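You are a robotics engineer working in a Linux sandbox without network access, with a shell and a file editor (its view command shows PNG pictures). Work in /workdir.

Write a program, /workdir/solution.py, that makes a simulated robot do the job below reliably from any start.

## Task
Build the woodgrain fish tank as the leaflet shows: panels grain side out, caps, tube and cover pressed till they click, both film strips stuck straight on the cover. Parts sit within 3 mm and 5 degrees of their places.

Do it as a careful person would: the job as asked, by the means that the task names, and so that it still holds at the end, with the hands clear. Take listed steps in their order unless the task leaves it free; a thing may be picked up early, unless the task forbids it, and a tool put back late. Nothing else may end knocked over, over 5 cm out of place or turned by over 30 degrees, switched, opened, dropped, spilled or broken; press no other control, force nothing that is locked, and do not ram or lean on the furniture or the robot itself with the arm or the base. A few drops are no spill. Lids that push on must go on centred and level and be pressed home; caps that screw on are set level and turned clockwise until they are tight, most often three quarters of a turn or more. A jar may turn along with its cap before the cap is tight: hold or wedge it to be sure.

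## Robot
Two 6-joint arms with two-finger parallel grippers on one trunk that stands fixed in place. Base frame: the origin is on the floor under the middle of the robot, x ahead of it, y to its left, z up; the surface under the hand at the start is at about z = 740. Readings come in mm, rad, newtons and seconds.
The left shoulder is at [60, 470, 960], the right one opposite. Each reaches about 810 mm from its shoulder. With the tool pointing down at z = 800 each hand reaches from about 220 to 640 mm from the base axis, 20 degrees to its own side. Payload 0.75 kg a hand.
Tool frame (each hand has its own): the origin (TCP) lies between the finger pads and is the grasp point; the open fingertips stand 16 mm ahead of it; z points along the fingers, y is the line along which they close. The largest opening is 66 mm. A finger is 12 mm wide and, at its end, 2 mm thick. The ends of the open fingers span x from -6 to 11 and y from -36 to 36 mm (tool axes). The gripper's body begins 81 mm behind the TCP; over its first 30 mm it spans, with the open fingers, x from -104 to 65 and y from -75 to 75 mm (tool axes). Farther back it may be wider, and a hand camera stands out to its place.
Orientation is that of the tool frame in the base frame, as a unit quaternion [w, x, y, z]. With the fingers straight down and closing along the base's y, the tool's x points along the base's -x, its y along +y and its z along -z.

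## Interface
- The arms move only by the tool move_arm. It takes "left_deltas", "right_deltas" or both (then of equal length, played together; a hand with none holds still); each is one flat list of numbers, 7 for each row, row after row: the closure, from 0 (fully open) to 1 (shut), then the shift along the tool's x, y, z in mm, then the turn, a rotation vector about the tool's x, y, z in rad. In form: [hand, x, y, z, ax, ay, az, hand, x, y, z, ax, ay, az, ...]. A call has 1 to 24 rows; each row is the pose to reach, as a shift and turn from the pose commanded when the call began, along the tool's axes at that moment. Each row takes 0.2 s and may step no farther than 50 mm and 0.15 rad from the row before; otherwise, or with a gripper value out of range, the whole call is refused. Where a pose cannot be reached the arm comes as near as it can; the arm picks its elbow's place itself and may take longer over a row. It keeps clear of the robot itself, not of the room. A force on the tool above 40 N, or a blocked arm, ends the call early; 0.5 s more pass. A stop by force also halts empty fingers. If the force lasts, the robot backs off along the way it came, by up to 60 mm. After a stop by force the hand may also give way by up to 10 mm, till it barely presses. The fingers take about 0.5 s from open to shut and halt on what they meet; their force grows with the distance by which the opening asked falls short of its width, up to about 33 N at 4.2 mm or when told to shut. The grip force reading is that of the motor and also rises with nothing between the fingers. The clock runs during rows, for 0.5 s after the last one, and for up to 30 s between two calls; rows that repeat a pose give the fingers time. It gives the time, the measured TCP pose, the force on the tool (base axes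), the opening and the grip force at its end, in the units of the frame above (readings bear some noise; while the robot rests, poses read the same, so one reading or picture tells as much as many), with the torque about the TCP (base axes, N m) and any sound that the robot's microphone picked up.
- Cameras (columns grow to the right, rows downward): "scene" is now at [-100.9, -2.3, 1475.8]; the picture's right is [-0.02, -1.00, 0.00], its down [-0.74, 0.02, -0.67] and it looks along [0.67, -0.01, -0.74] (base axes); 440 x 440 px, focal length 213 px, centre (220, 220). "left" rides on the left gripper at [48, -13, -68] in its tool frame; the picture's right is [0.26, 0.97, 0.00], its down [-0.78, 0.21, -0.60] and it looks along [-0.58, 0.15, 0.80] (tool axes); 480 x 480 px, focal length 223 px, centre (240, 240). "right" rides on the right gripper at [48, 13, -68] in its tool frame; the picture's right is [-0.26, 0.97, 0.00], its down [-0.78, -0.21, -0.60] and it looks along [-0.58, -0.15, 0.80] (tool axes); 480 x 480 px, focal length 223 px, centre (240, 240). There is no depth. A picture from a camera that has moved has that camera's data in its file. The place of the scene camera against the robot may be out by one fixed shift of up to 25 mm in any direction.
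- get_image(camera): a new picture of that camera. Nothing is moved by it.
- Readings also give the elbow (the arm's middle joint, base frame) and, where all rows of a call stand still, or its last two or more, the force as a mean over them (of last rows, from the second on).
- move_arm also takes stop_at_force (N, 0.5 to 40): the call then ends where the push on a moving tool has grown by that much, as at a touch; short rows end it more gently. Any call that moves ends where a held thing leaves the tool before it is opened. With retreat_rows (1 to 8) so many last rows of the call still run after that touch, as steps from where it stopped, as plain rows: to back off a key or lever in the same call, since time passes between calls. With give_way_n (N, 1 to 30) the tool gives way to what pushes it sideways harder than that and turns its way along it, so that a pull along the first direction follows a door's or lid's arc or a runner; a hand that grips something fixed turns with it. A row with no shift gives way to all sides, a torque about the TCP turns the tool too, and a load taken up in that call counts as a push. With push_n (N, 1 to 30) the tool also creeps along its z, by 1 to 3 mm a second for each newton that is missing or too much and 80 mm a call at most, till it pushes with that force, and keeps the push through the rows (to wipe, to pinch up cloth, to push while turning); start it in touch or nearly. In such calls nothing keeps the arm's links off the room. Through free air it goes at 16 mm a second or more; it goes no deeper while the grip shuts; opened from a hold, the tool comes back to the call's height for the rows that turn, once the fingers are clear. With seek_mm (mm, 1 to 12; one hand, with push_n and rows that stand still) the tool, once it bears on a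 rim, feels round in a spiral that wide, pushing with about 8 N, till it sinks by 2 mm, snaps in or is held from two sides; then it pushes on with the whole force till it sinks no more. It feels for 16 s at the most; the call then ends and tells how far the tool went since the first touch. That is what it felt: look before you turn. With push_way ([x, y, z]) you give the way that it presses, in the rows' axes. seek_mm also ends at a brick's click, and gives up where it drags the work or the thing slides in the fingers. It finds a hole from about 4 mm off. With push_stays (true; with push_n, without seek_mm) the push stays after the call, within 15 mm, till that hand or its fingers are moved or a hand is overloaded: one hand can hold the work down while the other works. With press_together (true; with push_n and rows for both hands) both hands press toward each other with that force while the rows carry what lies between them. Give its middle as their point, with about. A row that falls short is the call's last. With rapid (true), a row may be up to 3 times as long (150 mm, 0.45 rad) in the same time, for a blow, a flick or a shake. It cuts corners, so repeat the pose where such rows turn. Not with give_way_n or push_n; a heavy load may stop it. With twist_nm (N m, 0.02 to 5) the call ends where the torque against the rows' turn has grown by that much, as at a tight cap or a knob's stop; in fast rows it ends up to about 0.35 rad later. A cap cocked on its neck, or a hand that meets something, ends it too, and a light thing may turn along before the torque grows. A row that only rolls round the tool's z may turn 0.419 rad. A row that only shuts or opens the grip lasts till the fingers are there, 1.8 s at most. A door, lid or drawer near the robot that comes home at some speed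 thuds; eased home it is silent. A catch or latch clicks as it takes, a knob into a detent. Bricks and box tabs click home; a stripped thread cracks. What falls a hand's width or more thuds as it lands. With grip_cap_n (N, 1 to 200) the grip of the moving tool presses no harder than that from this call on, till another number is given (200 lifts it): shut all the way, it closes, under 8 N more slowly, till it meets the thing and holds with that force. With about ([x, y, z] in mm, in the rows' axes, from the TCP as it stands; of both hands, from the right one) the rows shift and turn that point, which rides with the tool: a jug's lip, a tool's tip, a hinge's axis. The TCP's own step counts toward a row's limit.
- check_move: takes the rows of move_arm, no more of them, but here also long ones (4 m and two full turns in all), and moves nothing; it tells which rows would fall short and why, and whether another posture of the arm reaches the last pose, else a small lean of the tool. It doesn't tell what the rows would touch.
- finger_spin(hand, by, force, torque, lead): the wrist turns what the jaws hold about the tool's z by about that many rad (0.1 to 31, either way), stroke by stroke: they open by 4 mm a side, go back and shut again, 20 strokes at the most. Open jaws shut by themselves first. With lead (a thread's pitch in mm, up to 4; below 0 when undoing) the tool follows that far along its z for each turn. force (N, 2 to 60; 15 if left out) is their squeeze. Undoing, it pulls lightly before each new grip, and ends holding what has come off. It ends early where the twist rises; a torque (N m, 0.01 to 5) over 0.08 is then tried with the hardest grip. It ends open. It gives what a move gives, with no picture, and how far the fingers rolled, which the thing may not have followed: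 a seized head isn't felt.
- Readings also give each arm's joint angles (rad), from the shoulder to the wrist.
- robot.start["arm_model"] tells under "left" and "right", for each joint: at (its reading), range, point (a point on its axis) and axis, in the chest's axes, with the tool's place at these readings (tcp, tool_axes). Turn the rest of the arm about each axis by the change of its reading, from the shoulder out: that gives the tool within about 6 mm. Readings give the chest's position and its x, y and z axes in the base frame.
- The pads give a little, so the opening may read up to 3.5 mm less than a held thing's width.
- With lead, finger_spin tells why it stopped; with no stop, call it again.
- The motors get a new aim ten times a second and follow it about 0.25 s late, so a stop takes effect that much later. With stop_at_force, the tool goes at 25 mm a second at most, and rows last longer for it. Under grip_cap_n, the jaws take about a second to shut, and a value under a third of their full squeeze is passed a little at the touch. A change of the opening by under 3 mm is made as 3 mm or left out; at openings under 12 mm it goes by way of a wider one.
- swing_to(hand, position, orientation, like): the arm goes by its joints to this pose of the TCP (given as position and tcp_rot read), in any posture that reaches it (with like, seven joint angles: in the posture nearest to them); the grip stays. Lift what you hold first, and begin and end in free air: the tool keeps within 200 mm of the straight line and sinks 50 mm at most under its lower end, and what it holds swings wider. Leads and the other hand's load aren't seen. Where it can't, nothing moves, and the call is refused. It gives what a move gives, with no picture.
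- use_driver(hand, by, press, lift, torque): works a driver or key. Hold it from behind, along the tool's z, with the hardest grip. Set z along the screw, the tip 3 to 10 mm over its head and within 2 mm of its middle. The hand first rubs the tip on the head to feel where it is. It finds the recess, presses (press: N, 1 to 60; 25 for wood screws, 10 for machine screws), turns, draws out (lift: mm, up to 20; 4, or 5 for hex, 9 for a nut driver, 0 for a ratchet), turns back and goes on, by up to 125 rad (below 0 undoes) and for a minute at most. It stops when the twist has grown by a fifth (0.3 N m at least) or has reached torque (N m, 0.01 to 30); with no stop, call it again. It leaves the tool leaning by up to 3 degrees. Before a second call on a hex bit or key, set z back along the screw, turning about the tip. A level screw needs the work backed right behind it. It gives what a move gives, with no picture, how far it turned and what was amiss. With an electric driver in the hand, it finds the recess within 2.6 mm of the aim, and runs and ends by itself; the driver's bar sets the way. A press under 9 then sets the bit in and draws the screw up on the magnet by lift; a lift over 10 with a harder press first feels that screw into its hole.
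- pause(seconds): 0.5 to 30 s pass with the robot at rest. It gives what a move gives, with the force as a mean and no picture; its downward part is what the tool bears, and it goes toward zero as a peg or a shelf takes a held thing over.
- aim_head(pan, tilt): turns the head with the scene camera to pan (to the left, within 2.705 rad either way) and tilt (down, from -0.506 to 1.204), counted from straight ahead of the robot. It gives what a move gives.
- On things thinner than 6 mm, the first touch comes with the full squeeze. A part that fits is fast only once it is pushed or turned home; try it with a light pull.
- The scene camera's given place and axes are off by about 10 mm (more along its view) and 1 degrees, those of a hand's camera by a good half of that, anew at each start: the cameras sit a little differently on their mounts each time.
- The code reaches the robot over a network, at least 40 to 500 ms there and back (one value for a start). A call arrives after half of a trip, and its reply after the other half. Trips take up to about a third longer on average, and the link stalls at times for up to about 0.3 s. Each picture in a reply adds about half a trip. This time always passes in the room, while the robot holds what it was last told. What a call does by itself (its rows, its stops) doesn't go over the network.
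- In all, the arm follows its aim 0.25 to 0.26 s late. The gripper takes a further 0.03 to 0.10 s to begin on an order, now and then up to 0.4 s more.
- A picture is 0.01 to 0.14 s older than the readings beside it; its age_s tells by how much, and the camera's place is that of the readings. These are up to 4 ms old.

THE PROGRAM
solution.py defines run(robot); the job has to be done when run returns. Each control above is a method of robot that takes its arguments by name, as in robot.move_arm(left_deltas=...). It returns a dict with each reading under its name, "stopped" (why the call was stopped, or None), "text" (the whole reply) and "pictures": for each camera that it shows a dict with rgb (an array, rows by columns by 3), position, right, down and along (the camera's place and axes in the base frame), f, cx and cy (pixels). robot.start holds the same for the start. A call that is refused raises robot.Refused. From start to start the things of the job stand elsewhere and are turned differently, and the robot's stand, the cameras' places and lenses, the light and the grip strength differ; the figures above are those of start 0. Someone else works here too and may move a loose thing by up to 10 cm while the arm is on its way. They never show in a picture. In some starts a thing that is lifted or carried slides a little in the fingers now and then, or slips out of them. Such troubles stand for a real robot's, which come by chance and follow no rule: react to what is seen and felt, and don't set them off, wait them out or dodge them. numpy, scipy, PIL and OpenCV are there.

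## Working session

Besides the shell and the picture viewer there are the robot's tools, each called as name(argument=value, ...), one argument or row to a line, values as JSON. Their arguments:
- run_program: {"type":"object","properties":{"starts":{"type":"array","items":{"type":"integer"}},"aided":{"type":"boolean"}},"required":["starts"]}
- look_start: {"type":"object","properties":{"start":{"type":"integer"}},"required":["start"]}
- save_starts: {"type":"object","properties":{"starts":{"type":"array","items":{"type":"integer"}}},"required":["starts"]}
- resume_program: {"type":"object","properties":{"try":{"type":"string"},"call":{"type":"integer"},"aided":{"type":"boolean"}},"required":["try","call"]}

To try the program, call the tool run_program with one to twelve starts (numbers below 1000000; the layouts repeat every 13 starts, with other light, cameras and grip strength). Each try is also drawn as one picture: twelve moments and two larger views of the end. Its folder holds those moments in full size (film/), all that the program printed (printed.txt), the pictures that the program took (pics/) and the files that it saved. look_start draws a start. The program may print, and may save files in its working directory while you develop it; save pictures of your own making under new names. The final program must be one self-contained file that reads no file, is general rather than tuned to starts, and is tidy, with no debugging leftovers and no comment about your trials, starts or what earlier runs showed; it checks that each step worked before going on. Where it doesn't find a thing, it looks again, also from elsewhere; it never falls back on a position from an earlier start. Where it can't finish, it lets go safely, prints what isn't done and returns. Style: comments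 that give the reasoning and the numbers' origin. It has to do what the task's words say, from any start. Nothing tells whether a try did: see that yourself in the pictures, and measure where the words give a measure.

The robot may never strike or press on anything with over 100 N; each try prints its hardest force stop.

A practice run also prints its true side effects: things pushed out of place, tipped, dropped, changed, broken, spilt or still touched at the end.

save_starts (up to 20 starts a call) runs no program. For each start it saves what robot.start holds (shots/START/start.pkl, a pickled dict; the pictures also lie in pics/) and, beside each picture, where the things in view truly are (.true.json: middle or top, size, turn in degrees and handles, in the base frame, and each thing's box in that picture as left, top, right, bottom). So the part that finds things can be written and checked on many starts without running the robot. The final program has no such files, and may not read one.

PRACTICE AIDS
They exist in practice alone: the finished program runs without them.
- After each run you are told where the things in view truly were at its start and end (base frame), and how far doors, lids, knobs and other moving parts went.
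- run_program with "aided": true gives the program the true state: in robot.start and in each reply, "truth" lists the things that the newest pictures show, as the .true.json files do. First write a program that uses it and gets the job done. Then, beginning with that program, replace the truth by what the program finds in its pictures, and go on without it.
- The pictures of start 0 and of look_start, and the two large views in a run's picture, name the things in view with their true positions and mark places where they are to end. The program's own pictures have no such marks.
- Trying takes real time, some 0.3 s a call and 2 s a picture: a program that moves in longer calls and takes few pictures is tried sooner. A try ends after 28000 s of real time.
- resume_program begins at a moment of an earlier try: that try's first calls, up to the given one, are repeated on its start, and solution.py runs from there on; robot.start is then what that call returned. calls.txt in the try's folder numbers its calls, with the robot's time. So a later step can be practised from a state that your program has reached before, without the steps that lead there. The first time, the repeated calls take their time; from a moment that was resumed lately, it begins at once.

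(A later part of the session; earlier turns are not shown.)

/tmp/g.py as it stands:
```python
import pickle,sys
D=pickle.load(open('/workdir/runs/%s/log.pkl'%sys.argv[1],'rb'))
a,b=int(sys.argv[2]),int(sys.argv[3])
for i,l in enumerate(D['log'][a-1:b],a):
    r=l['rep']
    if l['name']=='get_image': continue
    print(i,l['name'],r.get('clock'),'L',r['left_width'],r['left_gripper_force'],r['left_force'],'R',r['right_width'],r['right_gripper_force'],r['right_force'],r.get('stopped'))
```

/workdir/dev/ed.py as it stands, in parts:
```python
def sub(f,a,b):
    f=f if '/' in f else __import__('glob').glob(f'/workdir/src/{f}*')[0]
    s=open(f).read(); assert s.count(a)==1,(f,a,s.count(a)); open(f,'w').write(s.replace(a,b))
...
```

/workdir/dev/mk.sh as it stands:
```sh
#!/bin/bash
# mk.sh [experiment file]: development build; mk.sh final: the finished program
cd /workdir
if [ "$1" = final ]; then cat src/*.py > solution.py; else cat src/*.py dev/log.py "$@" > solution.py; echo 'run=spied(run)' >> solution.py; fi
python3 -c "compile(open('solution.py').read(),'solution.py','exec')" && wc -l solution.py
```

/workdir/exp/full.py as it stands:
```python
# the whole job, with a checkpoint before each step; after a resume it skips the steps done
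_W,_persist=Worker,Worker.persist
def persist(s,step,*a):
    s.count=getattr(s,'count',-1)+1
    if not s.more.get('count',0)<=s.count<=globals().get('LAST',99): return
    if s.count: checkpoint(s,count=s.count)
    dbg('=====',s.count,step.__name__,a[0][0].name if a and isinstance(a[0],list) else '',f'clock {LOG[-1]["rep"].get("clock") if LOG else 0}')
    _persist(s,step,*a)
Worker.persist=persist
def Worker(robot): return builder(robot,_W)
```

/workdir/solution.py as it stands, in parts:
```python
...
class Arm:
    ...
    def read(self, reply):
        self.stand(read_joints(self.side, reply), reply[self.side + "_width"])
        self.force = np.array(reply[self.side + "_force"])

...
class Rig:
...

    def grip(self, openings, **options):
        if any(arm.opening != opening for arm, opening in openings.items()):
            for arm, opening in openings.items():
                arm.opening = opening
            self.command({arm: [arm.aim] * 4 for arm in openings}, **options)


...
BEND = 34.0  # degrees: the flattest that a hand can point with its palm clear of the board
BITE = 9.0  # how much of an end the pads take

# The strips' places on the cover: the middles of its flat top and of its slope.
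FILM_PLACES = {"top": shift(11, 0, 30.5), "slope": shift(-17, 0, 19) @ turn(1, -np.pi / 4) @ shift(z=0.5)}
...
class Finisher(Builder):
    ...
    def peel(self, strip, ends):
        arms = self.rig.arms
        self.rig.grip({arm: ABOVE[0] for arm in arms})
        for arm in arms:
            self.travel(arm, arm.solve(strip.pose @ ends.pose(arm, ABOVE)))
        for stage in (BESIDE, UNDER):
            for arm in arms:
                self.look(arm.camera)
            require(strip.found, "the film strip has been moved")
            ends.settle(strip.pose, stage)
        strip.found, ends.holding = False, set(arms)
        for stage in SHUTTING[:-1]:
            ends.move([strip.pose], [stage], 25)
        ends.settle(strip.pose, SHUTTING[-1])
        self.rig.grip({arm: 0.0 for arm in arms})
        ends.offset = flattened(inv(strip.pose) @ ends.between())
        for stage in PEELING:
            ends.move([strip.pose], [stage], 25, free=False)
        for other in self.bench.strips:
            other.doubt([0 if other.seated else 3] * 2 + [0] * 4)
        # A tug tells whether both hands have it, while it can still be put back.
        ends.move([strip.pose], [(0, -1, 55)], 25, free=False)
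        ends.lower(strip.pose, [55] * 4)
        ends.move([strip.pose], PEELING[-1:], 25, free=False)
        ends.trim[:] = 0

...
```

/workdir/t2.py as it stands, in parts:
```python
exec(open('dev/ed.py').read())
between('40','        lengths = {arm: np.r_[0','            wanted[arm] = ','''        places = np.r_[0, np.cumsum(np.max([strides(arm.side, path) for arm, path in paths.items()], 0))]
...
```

```bash
cd /workdir && cat src/70_build.py
```

```text
# ----------------------------------------------------------------------------
# Fitting parts into their seats
# ----------------------------------------------------------------------------

# A part's place: its pose on the host, the way in (poses against that one), the height
# under which it counts as entered, and whether it has to be pressed till it clicks.
Seat = collections.namedtuple("Seat", "host pose way entered clicks")

HOME = 4.5  # a part that is home may still look up to so high above its place
SEATED = [0.8, 0.8, 0.4, 0.3, 0.3, 0.5]  # its play there, in mm and degrees


def straight_way(first, last):
    return [shift(z=first), shift(z=last)]


def tilted_way(length, entry, lead):
    """For a part with 1 mm of play lengthwise, too little to hit: one end goes in ahead and short
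    of its stop, is pushed up to that, and so leaves all the play to the other end."""
    tilt = turn(0, -lead / length)
    return [shift(0, -2.5, entry + 6 + lead / 2) @ tilt, shift(0, -2.5, entry + lead / 5) @ tilt,
            shift(0, 2, entry - lead / 6) @ tilt, shift(0, 1.5, entry - lead)]


def height(part, seat):
    """How far the part's highest end is above its place."""
    return (apply(part.pose, part.skin) - apply(seat.host.pose @ seat.pose, part.skin))[:, 2].max()


def beside(part, seat):
    """Whether the part's foot has gone past its seat on the outside; a panel's would then be 7 mm off."""
    foot = part.skin[part.skin[:, 2] < part.skin[:, 2].min() + 1]
    return np.linalg.norm((apply(part.pose, foot) - apply(seat.host.pose @ seat.pose, foot))[:, :2], axis=1).max() > 4.5


def distance(part, seat):
    return np.linalg.norm(part.centre - apply(seat.host.pose @ seat.pose, part.middle))


def taken(seat, parts):
    return any(part.seated and distance(part, seat) < 14 for part in parts)


class Builder(Handler):
    def stations(self):
        """Places to which the plinth can be slid, with their costs: first where it is, then the best ones.

        The arms reach it best near the robot, but from under 25 mm behind the board's middle, or over 40 mm
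        aside, it leaves no room at the film's ends. Turned a little, it offers one of them its far side."""
        bench, plinth = self.bench, self.bench.plinth
        room, rim = Room(standing(bench, plinth)), plinth.skin[plinth.skin[:, 2] > 7]
        best, weights = bench.board.pose @ shift(32, -12), np.array([1, 0.6, 0, 0, 0, 120]) / 15
        yield np.linalg.norm(untwist(inv(best) @ plinth.pose) * weights) - 1.5, plinth.pose
        grid = np.array(list(itertools.product(range(-16, 65, 8), range(-60, 85, 12), [0], [0], [0], np.arange(-12, 13, 4) * DEG)))
        costs = np.linalg.norm(grid * weights, axis=1)
        for k in costs.argsort():
            way = untwist(inv(plinth.pose) @ best @ twist(grid[k]))
            if all(room.admits(plinth.pose @ twist(way * share), rim, 5 * share) for share in np.linspace(1, 0.2, 9)):
                yield costs[k], best @ twist(grid[k])

    def best_station(self, efforts):
        """The one, if any, where these efforts are least, even if a slide ends 5 mm and 2 degrees off."""
        bench, plinth = self.bench, self.bench.plinth

        def total_at(station, most):
            saved, total = bench.save(), 0
            plinth.local = inv(plinth.parent.pose) @ station
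            try:
                for total in itertools.accumulate(efforts(), np.hypot):
                    if total >= most:
                        break
            except Trouble:
                total = most
            bench.restore(saved)
            return min(total, most)

        best, least = None, np.inf
        for index, (cost, station) in enumerate(itertools.islice(self.stations(), 120)):  # each takes about a second
            if cost + 1.5 >= least:  # the efforts hardly ever come to less
                break
            if total_at(station, least - cost) < least - cost:
                misses = np.array([[x, y, 0, 0, 0, 0.4 * DEG * x * y] for x in (-1, 1) for y in (-1, 1)]) * (5 if index else 2)
                cost += np.mean([total_at(station @ twist(miss), 10) for miss in misses])
                best, least = (station, cost) if cost < least else (best, least)
        return best

    def shift_plinth(self, goal):
        """It trails behind the corner by which it is dragged, so each pull takes the one that is farthest out.
        Once the tank is in, only the caps can be gripped; it swings freely round those, so the pulls are short."""
        require(goal is not None, "no hand can take it there")
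        bench, plinth = self.bench, self.bench.plinth
        handles = [plinth] + [part for part in bench.panels + bench.caps if part.seated]
        for near_enough in (4, 10, 12, 12):
            way = untwist(inv(plinth.pose) @ goal)
            far = np.linalg.norm(way * [1, 1, 0, 0, 0, 120])
            if far < near_enough:
                return
            way *= min(15 / far, 1) if bench.tank.seated else 1
            hands = [(arm, grasp._replace(pose=pose, penalty=grasp.penalty + 2 * part.small - lead / 8))
                     for arm in self.rig.arms if not arm.held for part in handles for grasp in part.grasps
                     for pose in [inv(plinth.pose) @ part.pose @ grasp.pose]
                     for lead in [np.linalg.norm((goal - plinth.pose) @ pose[:, 3])]]
            room = Room(standing(bench))
            here = Holds(plinth, hands, [plinth.pose], room)
            options = (leg for share in (1, 0.5) for leg in legs(here, Holds(plinth, hands, [plinth.pose @ twist(way * share)], room)))
            leg = next(options, None)
            require(leg, "no hand can take hold of the plinth")
            self.slide(plinth, leg)

    def goals(self, part, seat):
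        pose = seat.host.pose @ seat.pose
        return [pose @ spin for spin in turned(np.eye(4), 0, 360, 15)] if part.small else [pose]

    def effort(self, part, seat):
        """The cost of the best hold that takes the part to its seat; dearer if it has to be gripped anew on the way."""
        hands, room = [(arm, grasp) for arm in self.rig.arms for grasp in part.grasps], Room(standing(self.bench, part))

        def cost(starts, goals):
            return next((leg.cost / 2 for leg in legs(starts, goals)), np.inf)

        if part.hand or part.parent is seat.host:
            there = Holds(part, hands, self.goals(part, seat)[:1], room)
            return cost(there, there)
        here, there = Holds(part, hands, [part.pose], room), Holds(part, hands, self.goals(part, seat), room)
        return min(cost(here, there), 3 + max(cost(here, here), cost(there, there)))

    def efforts_ahead(self):
        """Plays the steps that are left through on the model."""
        loose = [part for part in self.bench.parts if not part.seated]
        for _, parts, seat in steps(self.bench):
            if not taken(seat, parts):
                part = next(part for part in parts if part in loose)
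                if len(parts) > 1 or not part.found:  # then it isn't known where the part will come from
                    part.put(seat.host, seat.pose, SEATED)
                yield self.effort(part, seat)
                part.put(seat.host, seat.pose, SEATED)
                loose.remove(part)

    def best_route(self, parts, seat):
        parts = [part for part in parts if part.hand or np.isfinite(self.effort(part, seat))]
        for regrip in (None, "on the board" if all(part.stands for part in parts) else "in the air"):
            routes = {part: plan_route(part, self.goals(part, seat), self.rig.arms, regrip) for part in parts}
            if any(routes.values()):
                return min((option for option in routes.items() if option[1]), key=lambda option: sum(leg.cost for leg in option[1]))
        return None, None

    def advance(self, parts, seat):
        """Takes the next step that brings one of the parts toward the seat. Tells whether it is in."""
        if taken(seat, parts):
            return True
        self.take_stock(seat.host, *parts)
        loose = [part for part in parts if part.found and not part.seated]
        require(loose and seat.host.found, "a part isn't in sight")
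        # A part that is in a hand or on the seat goes before its likes, and a cap that stands before one that lies.
        loose = ([part for part in loose if part.hand] or [part for part in loose if distance(part, seat) < 14]
                 or [part for part in loose if not part.toppled] or loose)
        for part in loose:
            if part.toppled and not part.inspected:  # from afar, its two ends look alike
                self.make_way_for(self.nearer_arm(part.centre))
                return self.inspect(part, self.nearer_arm(part.centre))
        if seat.clicks and distance(loose[0], seat) < 6 and not loose[0].hand and not loose[0].balked:
            return self.press_home(loose[0], seat)
        part, route = self.best_route(loose, seat)
        if not route:
            station = self.best_station(lambda: [min(self.effort(part, seat) for part in loose)])
            for part in loose:  # with no way at all, they may not lie as they were thought to
                part.mark(station is not None or bool(part.hand))
            self.shift_plinth(station)
            part, route = self.best_route(loose, seat)
        for arm in self.rig.arms:
            # Passing a panel to and fro is slow, so that gets a second try with the same grip.
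            if arm.held and (not route or arm.held.balked > (arm.held in self.bench.panels)):
                return self.give_up_grip(arm, self.goals(arm.held, seat))
        if not route and loose[0] in self.bench.panels:  # one that lies flat may have to change hands twice
            part, route = loose[0], plan_pass(loose[0], self.rig.arms)
        require(route, "no hand can take it there")
        leg = route[0]
        if not part.hand:
            self.pick(part, leg.arm, leg.grasp)
        elif len(route) == 1:
            self.insert(leg.arm, seat._replace(pose=inv(seat.host.pose) @ leg.goal))
        elif part.stands:
            self.set_down(leg.arm, leg.goal)
        else:
            self.hand_over(*route)
        return False

    def persist(self, step, *args):
        """Repeats a step till it says that it is done, mending troubles on the way."""
        troubles = []
        for _ in range(30):
            try:
                if step(*args):
                    return
            except (Trouble, self.robot.Refused, np.linalg.LinAlgError) as trouble:
                troubles.append(str(trouble))
                self.recover()
                require(troubles.count(troubles[-1]) < 6, troubles[-1])
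        raise Trouble("it gets no farther")

    def push(self, arm, force, pose=None, offsets=((0, 0),) * 3):
        """Bears down at the present height, where the hand is or at offsets from a pose."""
        pose = arm.tool.pose if pose is None else pose
        drop = (apply(arm.tool.pose, TIP) - apply(pose, TIP))[2]
        self.rig.command({arm: [arm.pushing(shift(x, y, drop) @ pose, -force * EZ) for x, y in offsets]})

    def ease(self, arm):
        """Takes the push off, but for a trace that keeps the arm from springing back up."""
        self.push(arm, 0.15)

    def press(self, arm, most):
        """Pushes ever harder till something clicks or the fingers slip. It ends with a light
        push, as a click that came only while the next picture is taken would go unheard."""
        clicks, start = self.rig.clicks, arm.tool.pose
        for force in range(8, most + 1, 4):
            self.push(arm, force, start)
            if self.rig.clicks > clicks or np.linalg.norm(apply(arm.tool.pose, TIP) - apply(start, TIP)) > 3.5:
                break
        self.push(arm, 3)

    def press_home(self, part, seat):
        """Presses on top of a part that sits in its seat. By the task it clicks at 25 N
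        at the latest; the joints' friction may take 10 N more."""
        hands = [(arm, grasp) for arm in self.rig.arms for grasp in part.presses]
        holds, clicks = Holds(part, hands, [part.pose], Room(standing(self.bench, part))), self.rig.clicks
        for leg in itertools.islice(legs(holds, holds), 1):
            shifts = self.approach(part, leg.arm, leg.grasp._replace(pose=shift(z=4) @ leg.grasp.pose))
            self.rig.follow({leg.arm: leg.arm.line(part.pose @ leg.grasp.pose)}, 15, free=False)
            self.push(leg.arm, 3)
            if self.rig.clicks == clicks:
                self.press(leg.arm, 36)
            self.ease(leg.arm)
            self.bench.plinth.unsettle(1.5)
            if self.rig.clicks > clicks:
                part.seated = True
                part.put(seat.host, seat.pose, SEATED)
            self.withdraw(leg.arm, shifts)
            self.look(leg.arm.camera)
        part.balked += not part.seated
        require(part.seated, f"the {part.name} won't click")
        return True

    def rub(self, arm, seat, at_least):
        """Circles ever wider round the aim under a light push, till a part that stands on its seat's rim drops
        in. The soft arm takes up most of these circles; the part goes round by a millimetre or two."""
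        angles = np.linspace(0, 2.5 * np.pi, 13)
        aim, clicks = seat.host.pose @ seat.pose @ inv(arm.held.local), self.rig.clicks
        for count in range(1, 6):
            self.push(arm, 4, aim, 1.2 * count * np.c_[np.cos(angles), np.sin(angles)])
            self.push(arm, 6)
            if self.rig.clicks > clicks or (count >= at_least and height(arm.held, seat) < seat.entered):
                break
        self.push(arm, 3)

    def insert(self, arm, seat):
        part, rig, clicks = arm.held, self.rig, self.rig.clicks
        shallow = seat.entered < HOME  # too much so to see whether the part has entered

        def tool(offset):
            return seat.host.pose @ seat.pose @ offset @ inv(part.local)

        def clicked():
            return seat.clicks and rig.clicks > clicks

        def lower_than(limit):
            part.unsettle(1)
            self.bench.plinth.unsettle(1.5)
            self.look(camera)
            return clicked() or (height(part, seat) < limit and not beside(part, seat))

        self.make_way_for(arm)
        self.travel(arm, arm.solve(tool(shift(z=part.rise))))
        self.look(arm.camera)
        camera = self.watch(arm, part, seat.host, seat.host.pose @ seat.pose)
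        self.look(camera)
        # Where it catches, it is tried again about a millimetre off the aim.
        for attempt, mm in enumerate((0, 0.3, 0.8)):
            self.reach(arm, tool(seat.way[0]), 40, tries=1)
            self.look(arm.camera)
            self.look(camera)
            require(seat.host.found, "the work has been moved")
            require(arm.feels(arm.grasp), f"the {part.name} has slipped out")
            if not Room(standing(self.bench), 0).admits_arm(arm, arm.solve(tool(shift(z=2))), arm.width):
                part.balked += 1
                raise Trouble(f"the {part.name} has turned in the fingers")
            aside = shift(*self.bench.random.normal(0, mm, 2))
            rig.follow({arm: arm.line(*(tool(aside @ pose) for pose in seat.way[1:]))}, 15, free=False)
            if not lower_than(seat.entered) or (shallow and not clicked()):
                if seat.entered > 10:
                    continue  # rubbed, a panel, the tank or the tube would only swing round between the pads
                self.rub(arm, seat, shallow * (3 + attempt))
                if not lower_than(max(seat.entered, HOME)):
                    continue
            if seat.way[-1][2, 3] > 5:
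                rig.follow({arm: arm.line(tool(shift(z=1)))}, 30, free=False)
            self.push(arm, 3)
            if seat.clicks and not clicked():
                self.press(arm, 24 if part.small else 28)  # as much as the grip bears
            if clicked() or (lower_than(HOME) and not (shallow and seat.clicks and attempt < 2)):
                break
        else:
            part.unsettle(3)
            part.balked += 1
            raise Trouble(f"the {part.name} won't go home")
        self.ease(arm)
        part.seated = clicked() or not seat.clicks
        self.let_go(arm, seat.host, seat.pose, SEATED)
        part.seated |= clicked()
        if not part.seated:
            part.doubt([0, 0, 1.5, 2, 2, 0])
        self.bench.plinth.unsettle(1.5)
        self.look(camera)


def steps(bench):
    """The leaflet's steps 2 to 8: what is to be done, the parts that can serve, and the seat."""
    plinth, (x, y) = bench.plinth, POSTS[0]
    for name, parts, yaw, out in (("back", bench.panels[2:], 180, x), ("front", bench.panels[2:], 0, x),
                                  ("right", bench.panels[:2], 90, y), ("left", bench.panels[:2], -90, y)):
        way = tilted_way(np.ptp(parts[0].skin[:, 1]), 40, 12)
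        yield f"the {name} panel", parts, Seat(plinth, turn(2, yaw * DEG) @ shift(-out, 0, FLOOR), way, 37, False)
    for name, post in zip(("back left", "back right", "front left", "front right"), POSTS):
        yield f"the {name} cap", bench.caps, Seat(plinth, shift(*post, POST_TOP), straight_way(16, 2.5), 5, True)
    way = tilted_way(200, 40, 12)
    yield "the tank", [bench.tank], Seat(plinth, shift(z=FLOOR), [shift(z=14) @ way[0], *way], 37, False)
    yield "the hood", [bench.hood], Seat(bench.tank, shift(z=115), straight_way(12, -0.5), 2.7, False)
    yield "the tube", [bench.tube], Seat(bench.hood, shift(LAMP, 0, 20), tilted_way(136, 19, 9), 16, True)
    yield "the cover", [bench.cover], Seat(bench.hood, shift(PADS, 0, 9), straight_way(28, 0), 3, True)
```

```bash
cd /workdir && cat dev/ed.py && python3 - <<'EOF'
exec(open('dev/ed.py').read())
sub('40','''    def grip(self, openings, **options):
        if any''','''    def grip(self, openings, squeeze=200):
        """Opens or shuts hands. The cap on the squeeze (N) stays in force, so each grip sets it anew; 200 lifts it."""
        if any''')
sub('40','''for arm in openings}, **options)''','''for arm in openings}, grip_cap_n=squeeze)''')
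sub('75','''BITE = 9.0  # how much of an end the pads take
''','''BITE = 9.0  # how much of an end the pads take
PINCH = 12  # N: ample for a pull of 2 to 5 N, and over a third of the full squeeze, so it isn't overshot
''')
sub('75','''self.rig.grip({arm: 0.0 for arm in arms})''','''self.rig.grip({arm: 0.0 for arm in arms}, PINCH)''')
EOF
dev/mk.sh exp/full.py; grep -n "PINCH\|squeeze" solution.py
```

```text
def sub(f,a,b):
    f=f if '/' in f else __import__('glob').glob(f'/workdir/src/{f}*')[0]
    s=open(f).read(); assert s.count(a)==1,(f,a,s.count(a)); open(f,'w').write(s.replace(a,b))
def between(f,a,b,new):
    """replaces from the start of a up to (not including) b; b=None: to the end"""
    f=f if '/' in f else __import__('glob').glob(f'/workdir/src/{f}*')[0]
    s=open(f).read(); assert s.count(a)==1,(f,a,s.count(a)); i=s.index(a); j=len(s) if b is None else s.index(b,i+1); open(f,'w').write(s[:i]+new+s[j:])
2788 solution.py
967:    def grip(self, openings, squeeze=200):
968:        """Opens or shuts hands. The cap on the squeeze (N) stays in force, so each grip sets it anew; 200 lifts it."""
972:            self.command({arm: [arm.aim] * 4 for arm in openings}, grip_cap_n=squeeze)
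2364:PINCH = 12  # N: ample for a pull of 2 to 5 N, and over a third of the full squeeze, so it isn't overshot
2500:        self.rig.grip({arm: 0.0 for arm in arms}, PINCH)
```

```bash
cd /workdir && grep -n "PINCH\|squeeze" solution.py && python3 -c "compile(open('solution.py').read(),'s','exec'); print('ok')" && ls runs | tail -3 && free -m
```

```text
967:    def grip(self, openings, squeeze=200):
968:        """Opens or shuts hands. The cap on the squeeze (N) stays in force, so each grip sets it anew; 200 lifts it."""
972:            self.command({arm: [arm.aim] * 4 for arm in openings}, grip_cap_n=squeeze)
2364:PINCH = 12  # N: ample for a pull of 2 to 5 N, and over a third of the full squeeze, so it isn't overshot
2500:        self.rig.grip({arm: 0.0 for arm in arms}, PINCH)
ok
049_start201
049_start202
049_start203
               total        used        free      shared  buff/cache   available
Mem:            3984         400        3543          13         305        3584
Swap:              0           0           0
```

run_program(
  starts=[204,205,206,207,208,209,210,211],
  aided=true,
)

```text
start 204: the program ran to its end; ended at 1246 s after 574 calls; force stops 0; side effects: none; picture: runs/050_start204/film.png
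truly, at the start (base frame, mm): fish tank plinth middle [483.0, 58.0, 777.0], turned 87.0 degrees; long woodgrain panel middle [395.0, 324.0, 777.0], turned -90.0 degrees; long woodgrain panel middle [433.0, 324.0, 777.0], turned -90.0 degrees; short woodgrain panel middle [319.0, 324.0, 777.0], turned -90.0 degrees; short woodgrain panel middle [357.0, 324.0, 777.0], turned -90.0 degrees; small clear tank middle [538.0, 313.0, 809.0], turned -90.0 degrees; small tank hood middle [538.0, -257.0, 764.0], turned -90.0 degrees; small woodgrain film strip middle [309.0, 44.0, 772.0], turned -90.0 degrees; small woodgrain film strip middle [364.0, 44.0, 772.0], turned -90.0 degrees; corner cap middle [287.0, -153.0, 758.0], turned 79.0 degrees; corner cap middle [385.0, -129.0, 758.0], turned 89.0 degrees; corner cap middle [566.0, -88.0, 758.0], turned 179.0 degrees; corner cap middle [439.0, -131.0, 758.0], turned 167.0 degrees; lamp tube middle [333.0, -256.0, 768.0], turned -90.0 degrees; light cover middle [415.0, -256.0, 764.0], turned -90.0 degrees; wooden tube rest middle [333.0, -256.0, 761.0], turned -90.0 degrees
truly, at the end (base frame, mm): fish tank plinth middle [483.0, 30.0, 777.0], turned 94.0 degrees; long woodgrain panel middle [416.0, 25.0, 777.0], turned -86.0 degrees; short woodgrain panel middle [475.0, 136.0, 777.0], turned -176.0 degrees; short woodgrain panel middle [491.0, -77.0, 777.0], turned 4.0 degrees; small clear tank middle [483.0, 30.0, 817.0], turned -86.0 degrees; small tank hood middle [483.0, 28.0, 887.0], turned -86.0 degrees; small woodgrain film strip middle [524.0, 31.0, 912.0], turned -86.0 degrees; small woodgrain film strip middle [495.0, 29.0, 900.0], turned -86.0 degrees; corner cap middle [408.0, 132.0, 807.0], turned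 160.0 degrees; light cover middle [512.0, 31.0, 896.0], turned -86.0 degrees; wooden panel stand middle [378.0, 324.0, 758.0], turned -90.0 degrees; wooden tube rest middle [334.0, -256.0, 761.0], turned -91.0 degrees; folded teal t-shirt middle [479.0, -719.0, 769.0], turned -89.0 degrees; folded teal t-shirt middle [496.0, -714.0, 749.0], turned -91.0 degrees
The fish tank is built.
calls 574 pics 146 real 1449 in calls 1224 MB 495

start 205: the program ran to its end; ended at 1158 s after 597 calls; force stops 0; side effects: none; picture: runs/050_start205/film.png
truly, at the start (base frame, mm): fish tank plinth middle [500.0, 50.0, 777.0], turned -90.0 degrees; long woodgrain panel middle [394.0, 330.0, 777.0], turned -90.0 degrees; long woodgrain panel middle [432.0, 330.0, 777.0], turned -90.0 degrees; short woodgrain panel middle [318.0, 330.0, 777.0], turned -90.0 degrees; short woodgrain panel middle [356.0, 330.0, 777.0], turned -90.0 degrees; small clear tank middle [537.0, 320.0, 809.0], turned -90.0 degrees; small tank hood middle [590.0, -252.0, 764.0], turned -5.0 degrees; small woodgrain film strip middle [310.0, 50.0, 772.0], turned -90.0 degrees; small woodgrain film strip middle [365.0, 50.0, 772.0], turned -90.0 degrees; corner cap middle [286.0, -157.0, 758.0], turned 114.0 degrees; corner cap middle [426.0, -113.0, 758.0], turned -43.0 degrees; corner cap middle [525.0, -123.0, 758.0], turned 102.0 degrees; corner cap middle [471.0, -126.0, 758.0], turned 11.0 degrees; lamp tube middle [335.0, -250.0, 768.0], turned -90.0 degrees; light cover middle [417.0, -250.0, 764.0], turned -90.0 degrees; waxed film block middle [337.0, 50.0, 761.0], turned -90.0 degrees
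truly, at the end (base frame, mm): fish tank plinth middle [471.0, 33.0, 777.0], turned -92.0 degrees; long woodgrain panel middle [538.0, 32.0, 777.0], turned 88.0 degrees; long woodgrain panel middle [404.0, 36.0, 777.0], turned -92.0 degrees; short woodgrain panel middle [468.0, -73.0, 777.0], turned -2.0 degrees; short woodgrain panel middle [474.0, 140.0, 777.0], turned 178.0 degrees; small clear tank middle [472.0, 33.0, 817.0], turned -92.0 degrees; small tank hood middle [472.0, 32.0, 887.0], turned -92.0 degrees; small woodgrain film strip middle [513.0, 33.0, 911.0], turned -92.0 degrees; small woodgrain film strip middle [485.0, 32.0, 901.0], turned -91.0 degrees; corner cap middle [407.0, 143.0, 807.0], turned 178.0 degrees; light cover middle [502.0, 32.0, 896.0], turned -92.0 degrees; wooden panel stand middle [375.0, 330.0, 758.0], turned -90.0 degrees; wooden tube rest middle [336.0, -250.0, 761.0], turned -90.0 degrees; folded teal t-shirt middle [479.0, -719.0, 769.0], turned -89.0 degrees; folded teal t-shirt middle [496.0, -714.0, 749.0], turned -91.0 degrees
The fish tank is built.
calls 597 pics 149 real 1381 in calls 1152 MB 499

start 206: the program ran to its end; ended at 1487 s after 616 calls; force stops 0; side effects: none; picture: runs/050_start206/film.png
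truly, at the start (base frame, mm): fish tank plinth middle [500.0, 50.0, 777.0], turned -90.0 degrees; long woodgrain panel middle [394.0, 330.0, 777.0], turned -90.0 degrees; long woodgrain panel middle [432.0, 330.0, 777.0], turned -90.0 degrees; short woodgrain panel middle [318.0, 330.0, 777.0], turned -90.0 degrees; short woodgrain panel middle [356.0, 330.0, 777.0], turned -90.0 degrees; small clear tank middle [537.0, 320.0, 809.0], turned -90.0 degrees; small tank hood middle [641.0, -266.0, 763.0], turned 5.0 degrees; small woodgrain film strip middle [310.0, 50.0, 772.0], turned -90.0 degrees; small woodgrain film strip middle [365.0, 50.0, 772.0], turned -90.0 degrees; corner cap middle [356.0, -74.0, 758.0], turned -114.0 degrees; corner cap middle [513.0, -93.0, 758.0], turned -157.0 degrees; corner cap middle [422.0, -114.0, 758.0], turned -76.0 degrees; corner cap middle [596.0, -125.0, 758.0], turned 163.0 degrees; lamp tube middle [335.0, -250.0, 768.0], turned -90.0 degrees; light cover middle [451.0, -264.0, 764.0], turned 101.0 degrees; waxed film block middle [338.0, 50.0, 761.0], turned -90.0 degrees
truly, at the end (base frame, mm): fish tank plinth middle [477.0, 46.0, 777.0], turned -89.0 degrees; long woodgrain panel middle [410.0, 44.0, 777.0], turned -89.0 degrees; small clear tank middle [477.0, 46.0, 817.0], turned -89.0 degrees; small tank hood middle [477.0, 46.0, 887.0], turned -89.0 degrees; small woodgrain film strip middle [518.0, 46.0, 911.0], turned -89.0 degrees; small woodgrain film strip middle [489.0, 44.0, 900.0], turned -89.0 degrees; light cover middle [507.0, 46.0, 896.0], turned -89.0 degrees; wooden panel stand middle [378.0, 330.0, 758.0], turned -90.0 degrees; wooden tube rest middle [336.0, -250.0, 761.0], turned -90.0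 degrees; folded teal t-shirt middle [479.0, -719.0, 769.0], turned -89.0 degrees; folded teal t-shirt middle [496.0, -714.0, 749.0], turned -91.0 degrees
The fish tank is built.
calls 616 pics 159 real 1752 in calls 1419 MB 519

start 207: the program ran to its end; ended at 1176 s after 564 calls; force stops 0; side effects: none; picture: runs/050_start207/film.png
truly, at the start (base frame, mm): fish tank plinth middle [550.0, 0.0, 777.0], turned -90.0 degrees; long woodgrain panel middle [444.0, 280.0, 777.0], turned -90.0 degrees; long woodgrain panel middle [482.0, 280.0, 777.0], turned -90.0 degrees; short woodgrain panel middle [368.0, 280.0, 777.0], turned -90.0 degrees; short woodgrain panel middle [406.0, 280.0, 777.0], turned -90.0 degrees; small clear tank middle [587.0, 270.0, 809.0], turned -90.0 degrees; small tank hood middle [669.0, -363.0, 764.0], turned -58.0 degrees; small woodgrain film strip middle [360.0, 0.0, 772.0], turned -90.0 degrees; small woodgrain film strip middle [415.0, 0.0, 772.0], turned -90.0 degrees; corner cap middle [329.0, -261.0, 758.0], turned 141.0 degrees; corner cap middle [397.0, -194.0, 758.0], turned -180.0 degrees; corner cap middle [393.0, -143.0, 758.0], turned -158.0 degrees; corner cap middle [631.0, -152.0, 758.0], turned -153.0 degrees; lamp tube middle [385.0, -300.0, 768.0], turned -90.0 degrees; light cover middle [467.0, -300.0, 764.0], turned -90.0 degrees; wooden tube rest middle [385.0, -300.0, 761.0], turned -90.0 degrees
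truly, at the end (base frame, mm): fish tank plinth middle [524.0, -38.0, 777.0], turned -94.0 degrees; long woodgrain panel middle [457.0, -32.0, 777.0], turned -94.0 degrees; short woodgrain panel middle [516.0, -144.0, 777.0], turned -4.0 degrees; small clear tank middle [524.0, -38.0, 817.0], turned -94.0 degrees; small tank hood middle [524.0, -39.0, 887.0], turned -94.0 degrees; small woodgrain film strip middle [564.0, -42.0, 912.0], turned -94.0 degrees; small woodgrain film strip middle [537.0, -40.0, 901.0], turned -94.0 degrees; corner cap middle [448.0, -140.0, 807.0], turned -129.0 degrees; light cover middle [554.0, -41.0, 896.0], turned -94.0 degrees; wooden tube rest middle [385.0, -300.0, 761.0], turned -90.0 degrees; wooden panel stand middle [424.0, 280.0, 758.0], turned -90.0 degrees
The fish tank is built.
calls 564 pics 141 real 1495 in calls 1156 MB 484

start 208: the program ran to its end; ended at 1320 s after 585 calls; force stops 0; side effects: none; picture: runs/050_start208/film.png
truly, at the start (base frame, mm): fish tank plinth middle [509.0, 30.0, 777.0], turned -90.0 degrees; long woodgrain panel middle [394.0, 280.0, 777.0], turned -90.0 degrees; long woodgrain panel middle [432.0, 280.0, 777.0], turned -90.0 degrees; short woodgrain panel middle [318.0, 280.0, 777.0], turned -90.0 degrees; short woodgrain panel middle [356.0, 280.0, 777.0], turned -90.0 degrees; small clear tank middle [537.0, 270.0, 809.0], turned -90.0 degrees; small tank hood middle [530.0, -344.0, 764.0], turned 92.0 degrees; small woodgrain film strip middle [310.0, 0.0, 772.0], turned -90.0 degrees; small woodgrain film strip middle [365.0, 0.0, 772.0], turned -90.0 degrees; corner cap middle [318.0, 111.0, 758.0], turned -24.0 degrees; corner cap middle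 [344.0, -188.0, 758.0], turned -176.0 degrees; corner cap middle [697.0, -268.0, 749.0], turned 96.0 degrees; corner cap middle [374.0, -146.0, 758.0], turned 137.0 degrees; lamp tube middle [335.0, -300.0, 768.0], turned -90.0 degrees; light cover middle [401.0, -342.0, 764.0], turned 88.0 degrees; wooden panel stand middle [377.0, 280.0, 758.0], turned -90.0 degrees
truly, at the end (base frame, mm): fish tank plinth middle [477.0, -12.0, 777.0], turned -90.0 degrees; long woodgrain panel middle [410.0, -13.0, 777.0], turned -90.0 degrees; short woodgrain panel middle [477.0, -119.0, 777.0], turned 0.0 degrees; short woodgrain panel middle [476.0, 95.0, 777.0], turned -180.0 degrees; small clear tank middle [478.0, -13.0, 817.0], turned -90.0 degrees; small tank hood middle [477.0, -14.0, 887.0], turned -90.0 degrees; small woodgrain film strip middle [519.0, -14.0, 912.0], turned -89.0 degrees; small woodgrain film strip middle [490.0, -14.0, 900.0], turned -90.0 degrees; light cover middle [507.0, -14.0, 896.0], turned -90.0 degrees; wooden tube rest middle [336.0, -300.0, 761.0], turned -90.0 degrees; wooden panel stand middle [377.0, 281.0, 758.0], turned -90.0 degrees
The fish tank is built.
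calls 585 pics 150 real 1554 in calls 1260 MB 502

start 209: the program ran to its end; ended at 1273 s after 602 calls; force stops 0; side effects: none; picture: runs/050_start209/film.png
truly, at the start (base frame, mm): fish tank plinth middle [548.0, 47.0, 777.0], turned -89.0 degrees; long woodgrain panel middle [440.0, 326.0, 777.0], turned -89.0 degrees; long woodgrain panel middle [478.0, 326.0, 777.0], turned -89.0 degrees; short woodgrain panel middle [364.0, 325.0, 777.0], turned -89.0 degrees; short woodgrain panel middle [402.0, 326.0, 777.0], turned -89.0 degrees; small clear tank middle [582.0, 317.0, 809.0], turned -89.0 degrees; small tank hood middle [630.0, -256.0, 764.0], turned -10.0 degrees; small woodgrain film strip middle [358.0, 45.0, 772.0], turned -89.0 degrees; small woodgrain film strip middle [413.0, 46.0, 772.0], turned -89.0 degrees; corner cap middle [366.0, -59.0, 758.0], turned -95.0 degrees; corner cap middle [419.0, -128.0, 758.0], turned 9.0 degrees; corner cap middle [455.0, -133.0, 758.0], turned -104.0 degrees; corner cap middle [580.0, -110.0, 758.0], turned 71.0 degrees; lamp tube middle [386.0, -255.0, 768.0], turned -89.0 degrees; light cover middle [467.0, -334.0, 764.0], turned -88.0 degrees; wooden tube rest middle [386.0, -255.0, 761.0], turned -89.0 degrees
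truly, at the end (base frame, mm): fish tank plinth middle [511.0, 22.0, 777.0], turned -88.0 degrees; long woodgrain panel middle [444.0, 20.0, 777.0], turned -88.0 degrees; short woodgrain panel middle [514.0, -85.0, 777.0], turned 2.0 degrees; small clear tank middle [511.0, 21.0, 817.0], turned -88.0 degrees; small tank hood middle [512.0, 21.0, 887.0], turned -88.0 degrees; small woodgrain film strip middle [553.0, 23.0, 912.0], turned -88.0 degrees; small woodgrain film strip middle [525.0, 22.0, 900.0], turned -88.0 degrees; corner cap middle [439.0, 127.0, 807.0], turned -56.0 degrees; light cover middle [542.0, 22.0, 896.0], turned -88.0 degrees; wooden panel stand middle [419.0, 326.0, 758.0], turned -90.0 degrees; wooden tube rest middle [387.0, -255.0, 761.0], turned -89.0 degrees; folded teal t-shirt middle [529.0, -719.0, 769.0], turned -89.0 degrees
The fish tank is built.
calls 602 pics 154 real 1581 in calls 1250 MB 478

start 210: the program ran to its end; ended at 1143 s after 562 calls; force stops 0; side effects: none; picture: runs/050_start210/film.png
truly, at the start (base frame, mm): fish tank plinth middle [500.0, 50.0, 777.0], turned -90.0 degrees; long woodgrain panel middle [394.0, 330.0, 777.0], turned -90.0 degrees; long woodgrain panel middle [432.0, 330.0, 777.0], turned -90.0 degrees; short woodgrain panel middle [318.0, 330.0, 777.0], turned -90.0 degrees; short woodgrain panel middle [356.0, 330.0, 777.0], turned -90.0 degrees; small clear tank middle [537.0, 320.0, 809.0], turned -90.0 degrees; small tank hood middle [540.0, -250.0, 764.0], turned -90.0 degrees; small woodgrain film strip middle [310.0, 50.0, 772.0], turned -90.0 degrees; small woodgrain film strip middle [365.0, 50.0, 772.0], turned -90.0 degrees; corner cap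 middle [366.0, 191.0, 758.0], turned 52.0 degrees; corner cap middle [359.0, -83.0, 758.0], turned 98.0 degrees; corner cap middle [415.0, -102.0, 758.0], turned -90.0 degrees; corner cap middle [364.0, -127.0, 758.0], turned 159.0 degrees; lamp tube middle [335.0, -250.0, 768.0], turned -90.0 degrees; light cover middle [417.0, -250.0, 764.0], turned -90.0 degrees; wooden tube rest middle [335.0, -250.0, 761.0], turned -90.0 degrees
truly, at the end (base frame, mm): fish tank plinth middle [481.0, 44.0, 777.0], turned -88.0 degrees; long woodgrain panel middle [414.0, 42.0, 777.0], turned -88.0 degrees; short woodgrain panel middle [484.0, -62.0, 777.0], turned 2.0 degrees; small clear tank middle [482.0, 45.0, 817.0], turned -88.0 degrees; small tank hood middle [483.0, 46.0, 887.0], turned -88.0 degrees; small woodgrain film strip middle [524.0, 48.0, 911.0], turned -88.0 degrees; small woodgrain film strip middle [496.0, 45.0, 901.0], turned -88.0 degrees; light cover middle [513.0, 47.0, 896.0], turned -88.0 degrees; wooden panel stand middle [376.0, 330.0, 758.0], turned -90.0 degrees; wooden tube rest middle [337.0, -250.0, 761.0], turned -90.0 degrees; folded teal t-shirt middle [479.0, -719.0, 769.0], turned -89.0 degrees; folded teal t-shirt middle [496.0, -714.0, 749.0], turned -91.0 degrees
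The fish tank is built.
calls 562 pics 144 real 1373 in calls 1149 MB 488

start 211: the program ran to its end; ended at 1314 s after 599 calls; force stops 0; side effects: none; picture: runs/050_start211/film.png
truly, at the start (base frame, mm): fish tank plinth middle [546.0, 25.0, 777.0], turned -81.0 degrees; long woodgrain panel middle [444.0, 280.0, 777.0], turned -90.0 degrees; long woodgrain panel middle [482.0, 280.0, 777.0], turned -90.0 degrees; short woodgrain panel middle [368.0, 280.0, 777.0], turned -90.0 degrees; short woodgrain panel middle [406.0, 280.0, 777.0], turned -90.0 degrees; small clear tank middle [587.0, 270.0, 809.0], turned -90.0 degrees; small tank hood middle [676.0, -338.0, 763.0], turned -94.0 degrees; small woodgrain film strip middle [360.0, 0.0, 772.0], turned -90.0 degrees; small woodgrain film strip middle [415.0, 0.0, 772.0], turned -90.0 degrees; corner cap middle [384.0, 86.0, 758.0], turned -150.0 degrees; corner cap middle [561.0, -138.0, 758.0], turned 163.0 degrees; corner cap middle [519.0, -217.0, 758.0], turned 96.0 degrees; corner cap middle [592.0, -173.0, 758.0], turned 12.0 degrees; lamp tube middle [385.0, -300.0, 768.0], turned -90.0 degrees; light cover middle [467.0, -300.0, 764.0], turned -90.0 degrees; waxed film block middle [388.0, 0.0, 761.0], turned -90.0 degrees
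truly, at the end (base frame, mm): fish tank plinth middle [519.0, -10.0, 777.0], turned -93.0 degrees; long woodgrain panel middle [452.0, -7.0, 777.0], turned -93.0 degrees; short woodgrain panel middle [523.0, 97.0, 777.0], turned 177.0 degrees; short woodgrain panel middle [515.0, -116.0, 777.0], turned -3.0 degrees; small clear tank middle [520.0, -10.0, 817.0], turned -93.0 degrees; small tank hood middle [521.0, -11.0, 887.0], turned -93.0 degrees; small woodgrain film strip middle [563.0, -12.0, 911.0], turned -92.0 degrees; small woodgrain film strip middle [533.0, -11.0, 900.0], turned -93.0 degrees; corner cap middle [456.0, 100.0, 807.0], turned 144.0 degrees; corner cap middle [447.0, -114.0, 807.0], turned -34.0 degrees; light cover middle [551.0, -12.0, 896.0], turned -93.0 degrees; wooden tube rest middle [386.0, -300.0, 761.0], turned -90.0 degrees; wooden panel stand middle [423.0, 281.0, 758.0], turned -90.0 degrees
The fish tank is built.
calls 599 pics 148 real 1620 in calls 1278 MB 498
```

```bash
cd /workdir; tar czf bak/23.tgz src; python3 dev/fs.py 050; grep -H "TROUBLE\|>> [^N]" runs/050*/dbg.txt | cut -c1-170; for r in runs/050*; do echo $r $(grep -c see_strip $r/dbg.txt); done; n=$(grep "lay_film" runs/050_start204/dbg.txt | tail -1 | sed 's/\[\([0-9]*\)\].*/\1/'); python3 /tmp/g.py 050_start204 $((n+10)) $((n+70)) | cut -c1-130
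```

```text
050_start204 [ 1.  -0.8  0.5] 0 [-0.1 -0.8 -0.4] 0 seen -0.1,-0.2 -0.4,-0.1
050_start205 [-0.   1.4 -0.5] 0 [ 0.7 -0.6  0.2] 1 seen -0.6,0.4 0.2,-0.8
050_start206 [-0.  -0.2 -0.5] 0 [-0.7 -1.7  0.2] 0 seen 1.,-0.8 -0.1,-1.8
050_start207 [-1.  -0.3  0.5] 0 [ 0.7 -0.2  0.2] 0 seen -0.4,-0.5 0.1,-0.6
050_start208 [1.  0.  0.5] 1 [ 0.   0.  -0.5] 0 seen 0.1,-1.4 0.4,-1.2
050_start209 [0.  0.6 0.5] 0 [ 0.   0.6 -0.5] 0 seen -0.6,0.5 -0.1,0.7
050_start210 [ 0.   0.6 -0.5] 0 [ 0.7 -1.4  0.2] 0 seen 1.,0.4 1.6,-0.9
050_start211 [ 1.   0.6 -0.5] 1 [-0.7  0.1  0.2] 0 seen 0.2,0. 0.5,-0.5
runs/050_start204/dbg.txt:[239] TROUBLE the cap needed a closer look
runs/050_start206/dbg.txt:[248] TROUBLE the cap needed a closer look
runs/050_start206/dbg.txt:[328] TROUBLE the work has been moved
runs/050_start208/dbg.txt:[48]   >> stopped in row 7 (left hand): the held thing left the tool; the commanded pose is now the measured one | 
runs/050_start208/dbg.txt:[48] TROUBLE stopped on the way
runs/050_start209/dbg.txt:[329] TROUBLE the work has been moved
runs/050_start211/dbg.txt:[334]   >> stopped in row 7 (right hand): the held thing left the tool; the commanded pose is now the measured one | 
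runs/050_start211/dbg.txt:[334] TROUBLE stopped on the way
runs/050_start204 6
runs/050_start205 6
runs/050_start206 6
runs/050_start207 6
runs/050_start208 6
runs/050_start209 6
runs/050_start210 6
runs/050_start211 6
513 move_arm 1110.8 L 21.9 0.0 [1.5, -1.2, -1.4] R 22.1 0.2 [0.4, 0.8, -0.3] None
514 move_arm 1113.1 L 21.9 0.0 [0.2, 0.1, -2.0] R 22.1 0.0 [-0.1, 0.4, -0.9] None
515 move_arm 1114.7 L 14.0 0.1 [0.4, 0.0, 0.2] R 14.3 0.0 [-1.1, -0.9, -1.0] None
516 move_arm 1116.5 L 5.9 0.1 [-0.4, -0.4, -0.4] R 6.2 0.0 [-0.2, 0.5, -0.2] None
517 move_arm 1118.2 L 0.5 12.8 [-1.3, 0.4, 1.1] R 0.5 10.1 [0.0, 1.0, 1.2] None
518 move_arm 1120.2 L 0.3 13.2 [0.5, 0.1, -0.4] R 0.5 11.1 [0.9, 1.6, -0.4] None
519 move_arm 1122.4 L 0.3 13.1 [-0.5, 0.0, -1.1] R 0.5 10.2 [0.5, -0.4, 1.3] None
520 move_arm 1124.8 L 0.3 13.0 [1.9, -1.1, -0.6] R 0.5 10.8 [1.2, 0.4, -0.3] None
521 move_arm 1127.0 L 0.3 13.2 [0.7, -1.2, -1.2] R 0.5 10.8 [-0.2, -0.5, -0.8] None
522 move_arm 1128.7 L 0.3 13.0 [1.5, -0.3, -0.7] R 0.5 10.9 [1.9, 1.5, 0.0] None
523 move_arm 1130.2 L 0.3 13.1 [2.1, -3.1, -0.1] R 0.5 10.7 [1.2, 1.2, 0.0] None
524 move_arm 1131.8 L 0.5 12.6 [-0.6, -3.3, 0.5] R 0.5 10.7 [0.2, 2.0, -0.6] None
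525 move_arm 1133.5 L 0.3 12.8 [-0.2, -3.0, -1.5] R 0.5 11.1 [-1.8, 2.6, -0.9] None
526 move_arm 1135.4 L 0.3 13.1 [0.0, -3.6, -1.7] R 0.5 10.9 [-0.9, 1.2, -0.8] None
527 move_arm 1137.1 L 0.3 13.2 [-0.1, 1.3, -1.0] R 0.5 10.4 [0.1, 0.5, 0.2] None
528 move_arm 1142.7 L 0.3 13.0 [-4.8, 2.2, -0.5] R 0.5 10.7 [-7.1, -2.8, -0.6] None
529 move_arm 1144.1 L 0.3 12.6 [2.5, -1.7, -0.4] R 0.5 11.0 [2.7, 2.1, -0.4] None
530 move_arm 1149.7 L 0.3 12.9 [4.4, -1.9, -1.0] R 0.5 11.1 [6.2, 2.2, -1.6] None
531 move_arm 1155.2 L 0.3 13.2 [4.1, -2.4, -1.9] R 0.5 11.4 [3.8, 2.3, -2.5] None
532 move_arm 1158.4 L 0.3 12.9 [1.0, 0.7, -0.4] R 0.5 10.5 [-0.4, 0.3, -1.1] None
533 move_arm 1160.8 L 0.3 12.6 [-0.2, 0.9, 0.0] R 0.5 10.9 [0.4, 1.0, -0.2] None
534 move_arm 1162.7 L 0.5 12.4 [-1.1, -1.3, -0.6] R 0.5 10.8 [0.2, 1.4, 0.1] None
537 move_arm 1165.9 L 0.3 13.3 [-0.1, -1.0, 0.5] R 0.5 11.3 [-0.9, 0.0, -0.8] None
538 move_arm 1167.8 L 0.3 12.8 [0.2, -0.2, 0.9] R 0.5 11.1 [-1.0, 0.4, -1.3] None
539 move_arm 1169.7 L 0.3 13.3 [-1.2, 0.6, 0.1] R 0.5 11.0 [0.0, 1.3, -0.9] None
540 move_arm 1171.6 L 0.5 12.7 [-0.9, 1.0, -1.0] R 0.5 10.6 [0.4, 1.3, 0.7] None
543 move_arm 1174.0 L 0.5 12.9 [-0.2, -0.3, 0.4] R 0.5 10.6 [-0.9, 0.8, -0.3] None
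544 move_arm 1175.6 L 7.0 0.0 [1.8, -1.1, 0.3] R 0.5 10.9 [-1.4, -0.3, -1.4] None
545 move_arm 1178.7 L 7.0 0.0 [-0.1, 0.8, -1.3] R 0.5 10.8 [-0.6, -0.8, -1.6] None
546 move_arm 1180.3 L 0.0 21.7 [0.8, 0.1, -1.2] R 0.5 11.1 [-1.1, 0.0, -1.7] None
547 move_arm 1185.5 L 0.0 21.7 [-3.8, 4.4, -1.4] R 0.5 11.4 [-0.9, -0.5, -0.1] None
548 move_arm 1188.0 L 0.0 21.6 [1.7, -1.5, 0.2] R 0.5 11.6 [-1.2, -0.8, -1.4] None
549 move_arm 1189.6 L 0.0 21.8 [-1.2, -2.3, 6.8] R 0.5 10.9 [0.1, -0.1, -0.8] None
550 move_arm 1192.6 L 0.0 21.4 [-0.4, -0.2, -1.4] R 0.5 10.4 [-0.8, -1.2, -1.0] None
551 move_arm 1194.1 L 0.0 21.3 [0.0, -2.6, 7.4] R 0.5 11.0 [0.2, -0.6, -1.4] None
552 move_arm 1197.2 L 0.0 21.9 [1.4, -0.8, 0.8] R 0.5 10.7 [-0.1, 0.5, -0.9] None
553 move_arm 1198.8 L 0.0 21.8 [-4.0, -0.2, 3.7] R 0.5 10.9 [-0.6, 0.6, -0.8] None
554 move_arm 1201.5 L 0.0 21.4 [2.4, -0.9, 0.8] R 0.5 11.0 [-0.8, -0.6, -1.2] None
555 move_arm 1203.1 L 0.0 22.0 [0.3, -2.5, 7.5] R 0.5 10.7 [0.0, 0.0, -0.3] None
556 move_arm 1204.8 L 0.0 22.1 [1.9, -1.2, -0.5] R 0.5 10.9 [-2.0, 0.7, -1.3] None
557 move_arm 1206.6 L 0.0 21.2 [0.4, -1.9, 0.2] R 7.0 0.1 [-0.3, -0.2, -0.8] None
558 move_arm 1209.8 L 0.0 22.0 [-0.1, -0.7, -1.1] R 7.0 0.2 [-1.1, -0.9, -0.7] None
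559 move_arm 1213.1 L 0.0 22.1 [-0.3, 0.1, -1.1] R 7.0 0.1 [-1.0, 0.1, -0.9] None
560 move_arm 1215.0 L 0.0 21.7 [-1.3, 0.7, -1.6] R 0.0 22.0 [-0.3, 0.1, -0.3] None
561 move_arm 1219.7 L 0.0 22.2 [-0.9, 0.3, -0.8] R 0.0 21.9 [-1.0, -1.7, -0.8] None
562 move_arm 1221.9 L 0.0 21.8 [-1.6, 0.1, -0.7] R 0.0 21.8 [1.9, 1.8, 0.1] None
563 move_arm 1223.5 L 0.0 21.5 [0.0, 0.0, -0.2] R 0.0 21.4 [0.2, 3.7, 11.1] None
564 move_arm 1226.4 L 0.0 22.1 [-0.7, 0.3, -0.6] R 0.0 21.7 [1.3, 0.2, -0.3] None
565 move_arm 1228.0 L 0.0 22.0 [-0.3, 0.5, -0.3] R 0.0 21.8 [-1.2, 2.8, 7.1] None
566 move_arm 1230.8 L 0.0 21.9 [0.9, 0.3, -1.3] R 0.0 22.0 [2.4, 2.4, 0.0] None
567 move_arm 1232.3 L 0.0 21.9 [-0.5, 1.0, -0.2] R 0.0 21.5 [1.2, 3.7, 9.5] None
568 move_arm 1235.1 L 0.0 21.7 [-1.0, -0.3, 0.3] R 0.0 21.6 [2.1, 0.2, -0.4] None
569 move_arm 1236.7 L 0.0 21.8 [-0.3, 0.1, -0.4] R 0.0 21.9 [-1.9, 0.8, 5.6] None
570 move_arm 1238.5 L 0.0 21.6 [-1.2, 0.3, -0.2] R 0.0 22.5 [0.3, -0.2, 0.4] None
571 move_arm 1240.5 L 65.9 0.1 [1.9, -0.3, 1.6] R 65.6 0.2 [0.6, 0.1, 0.5] None
```

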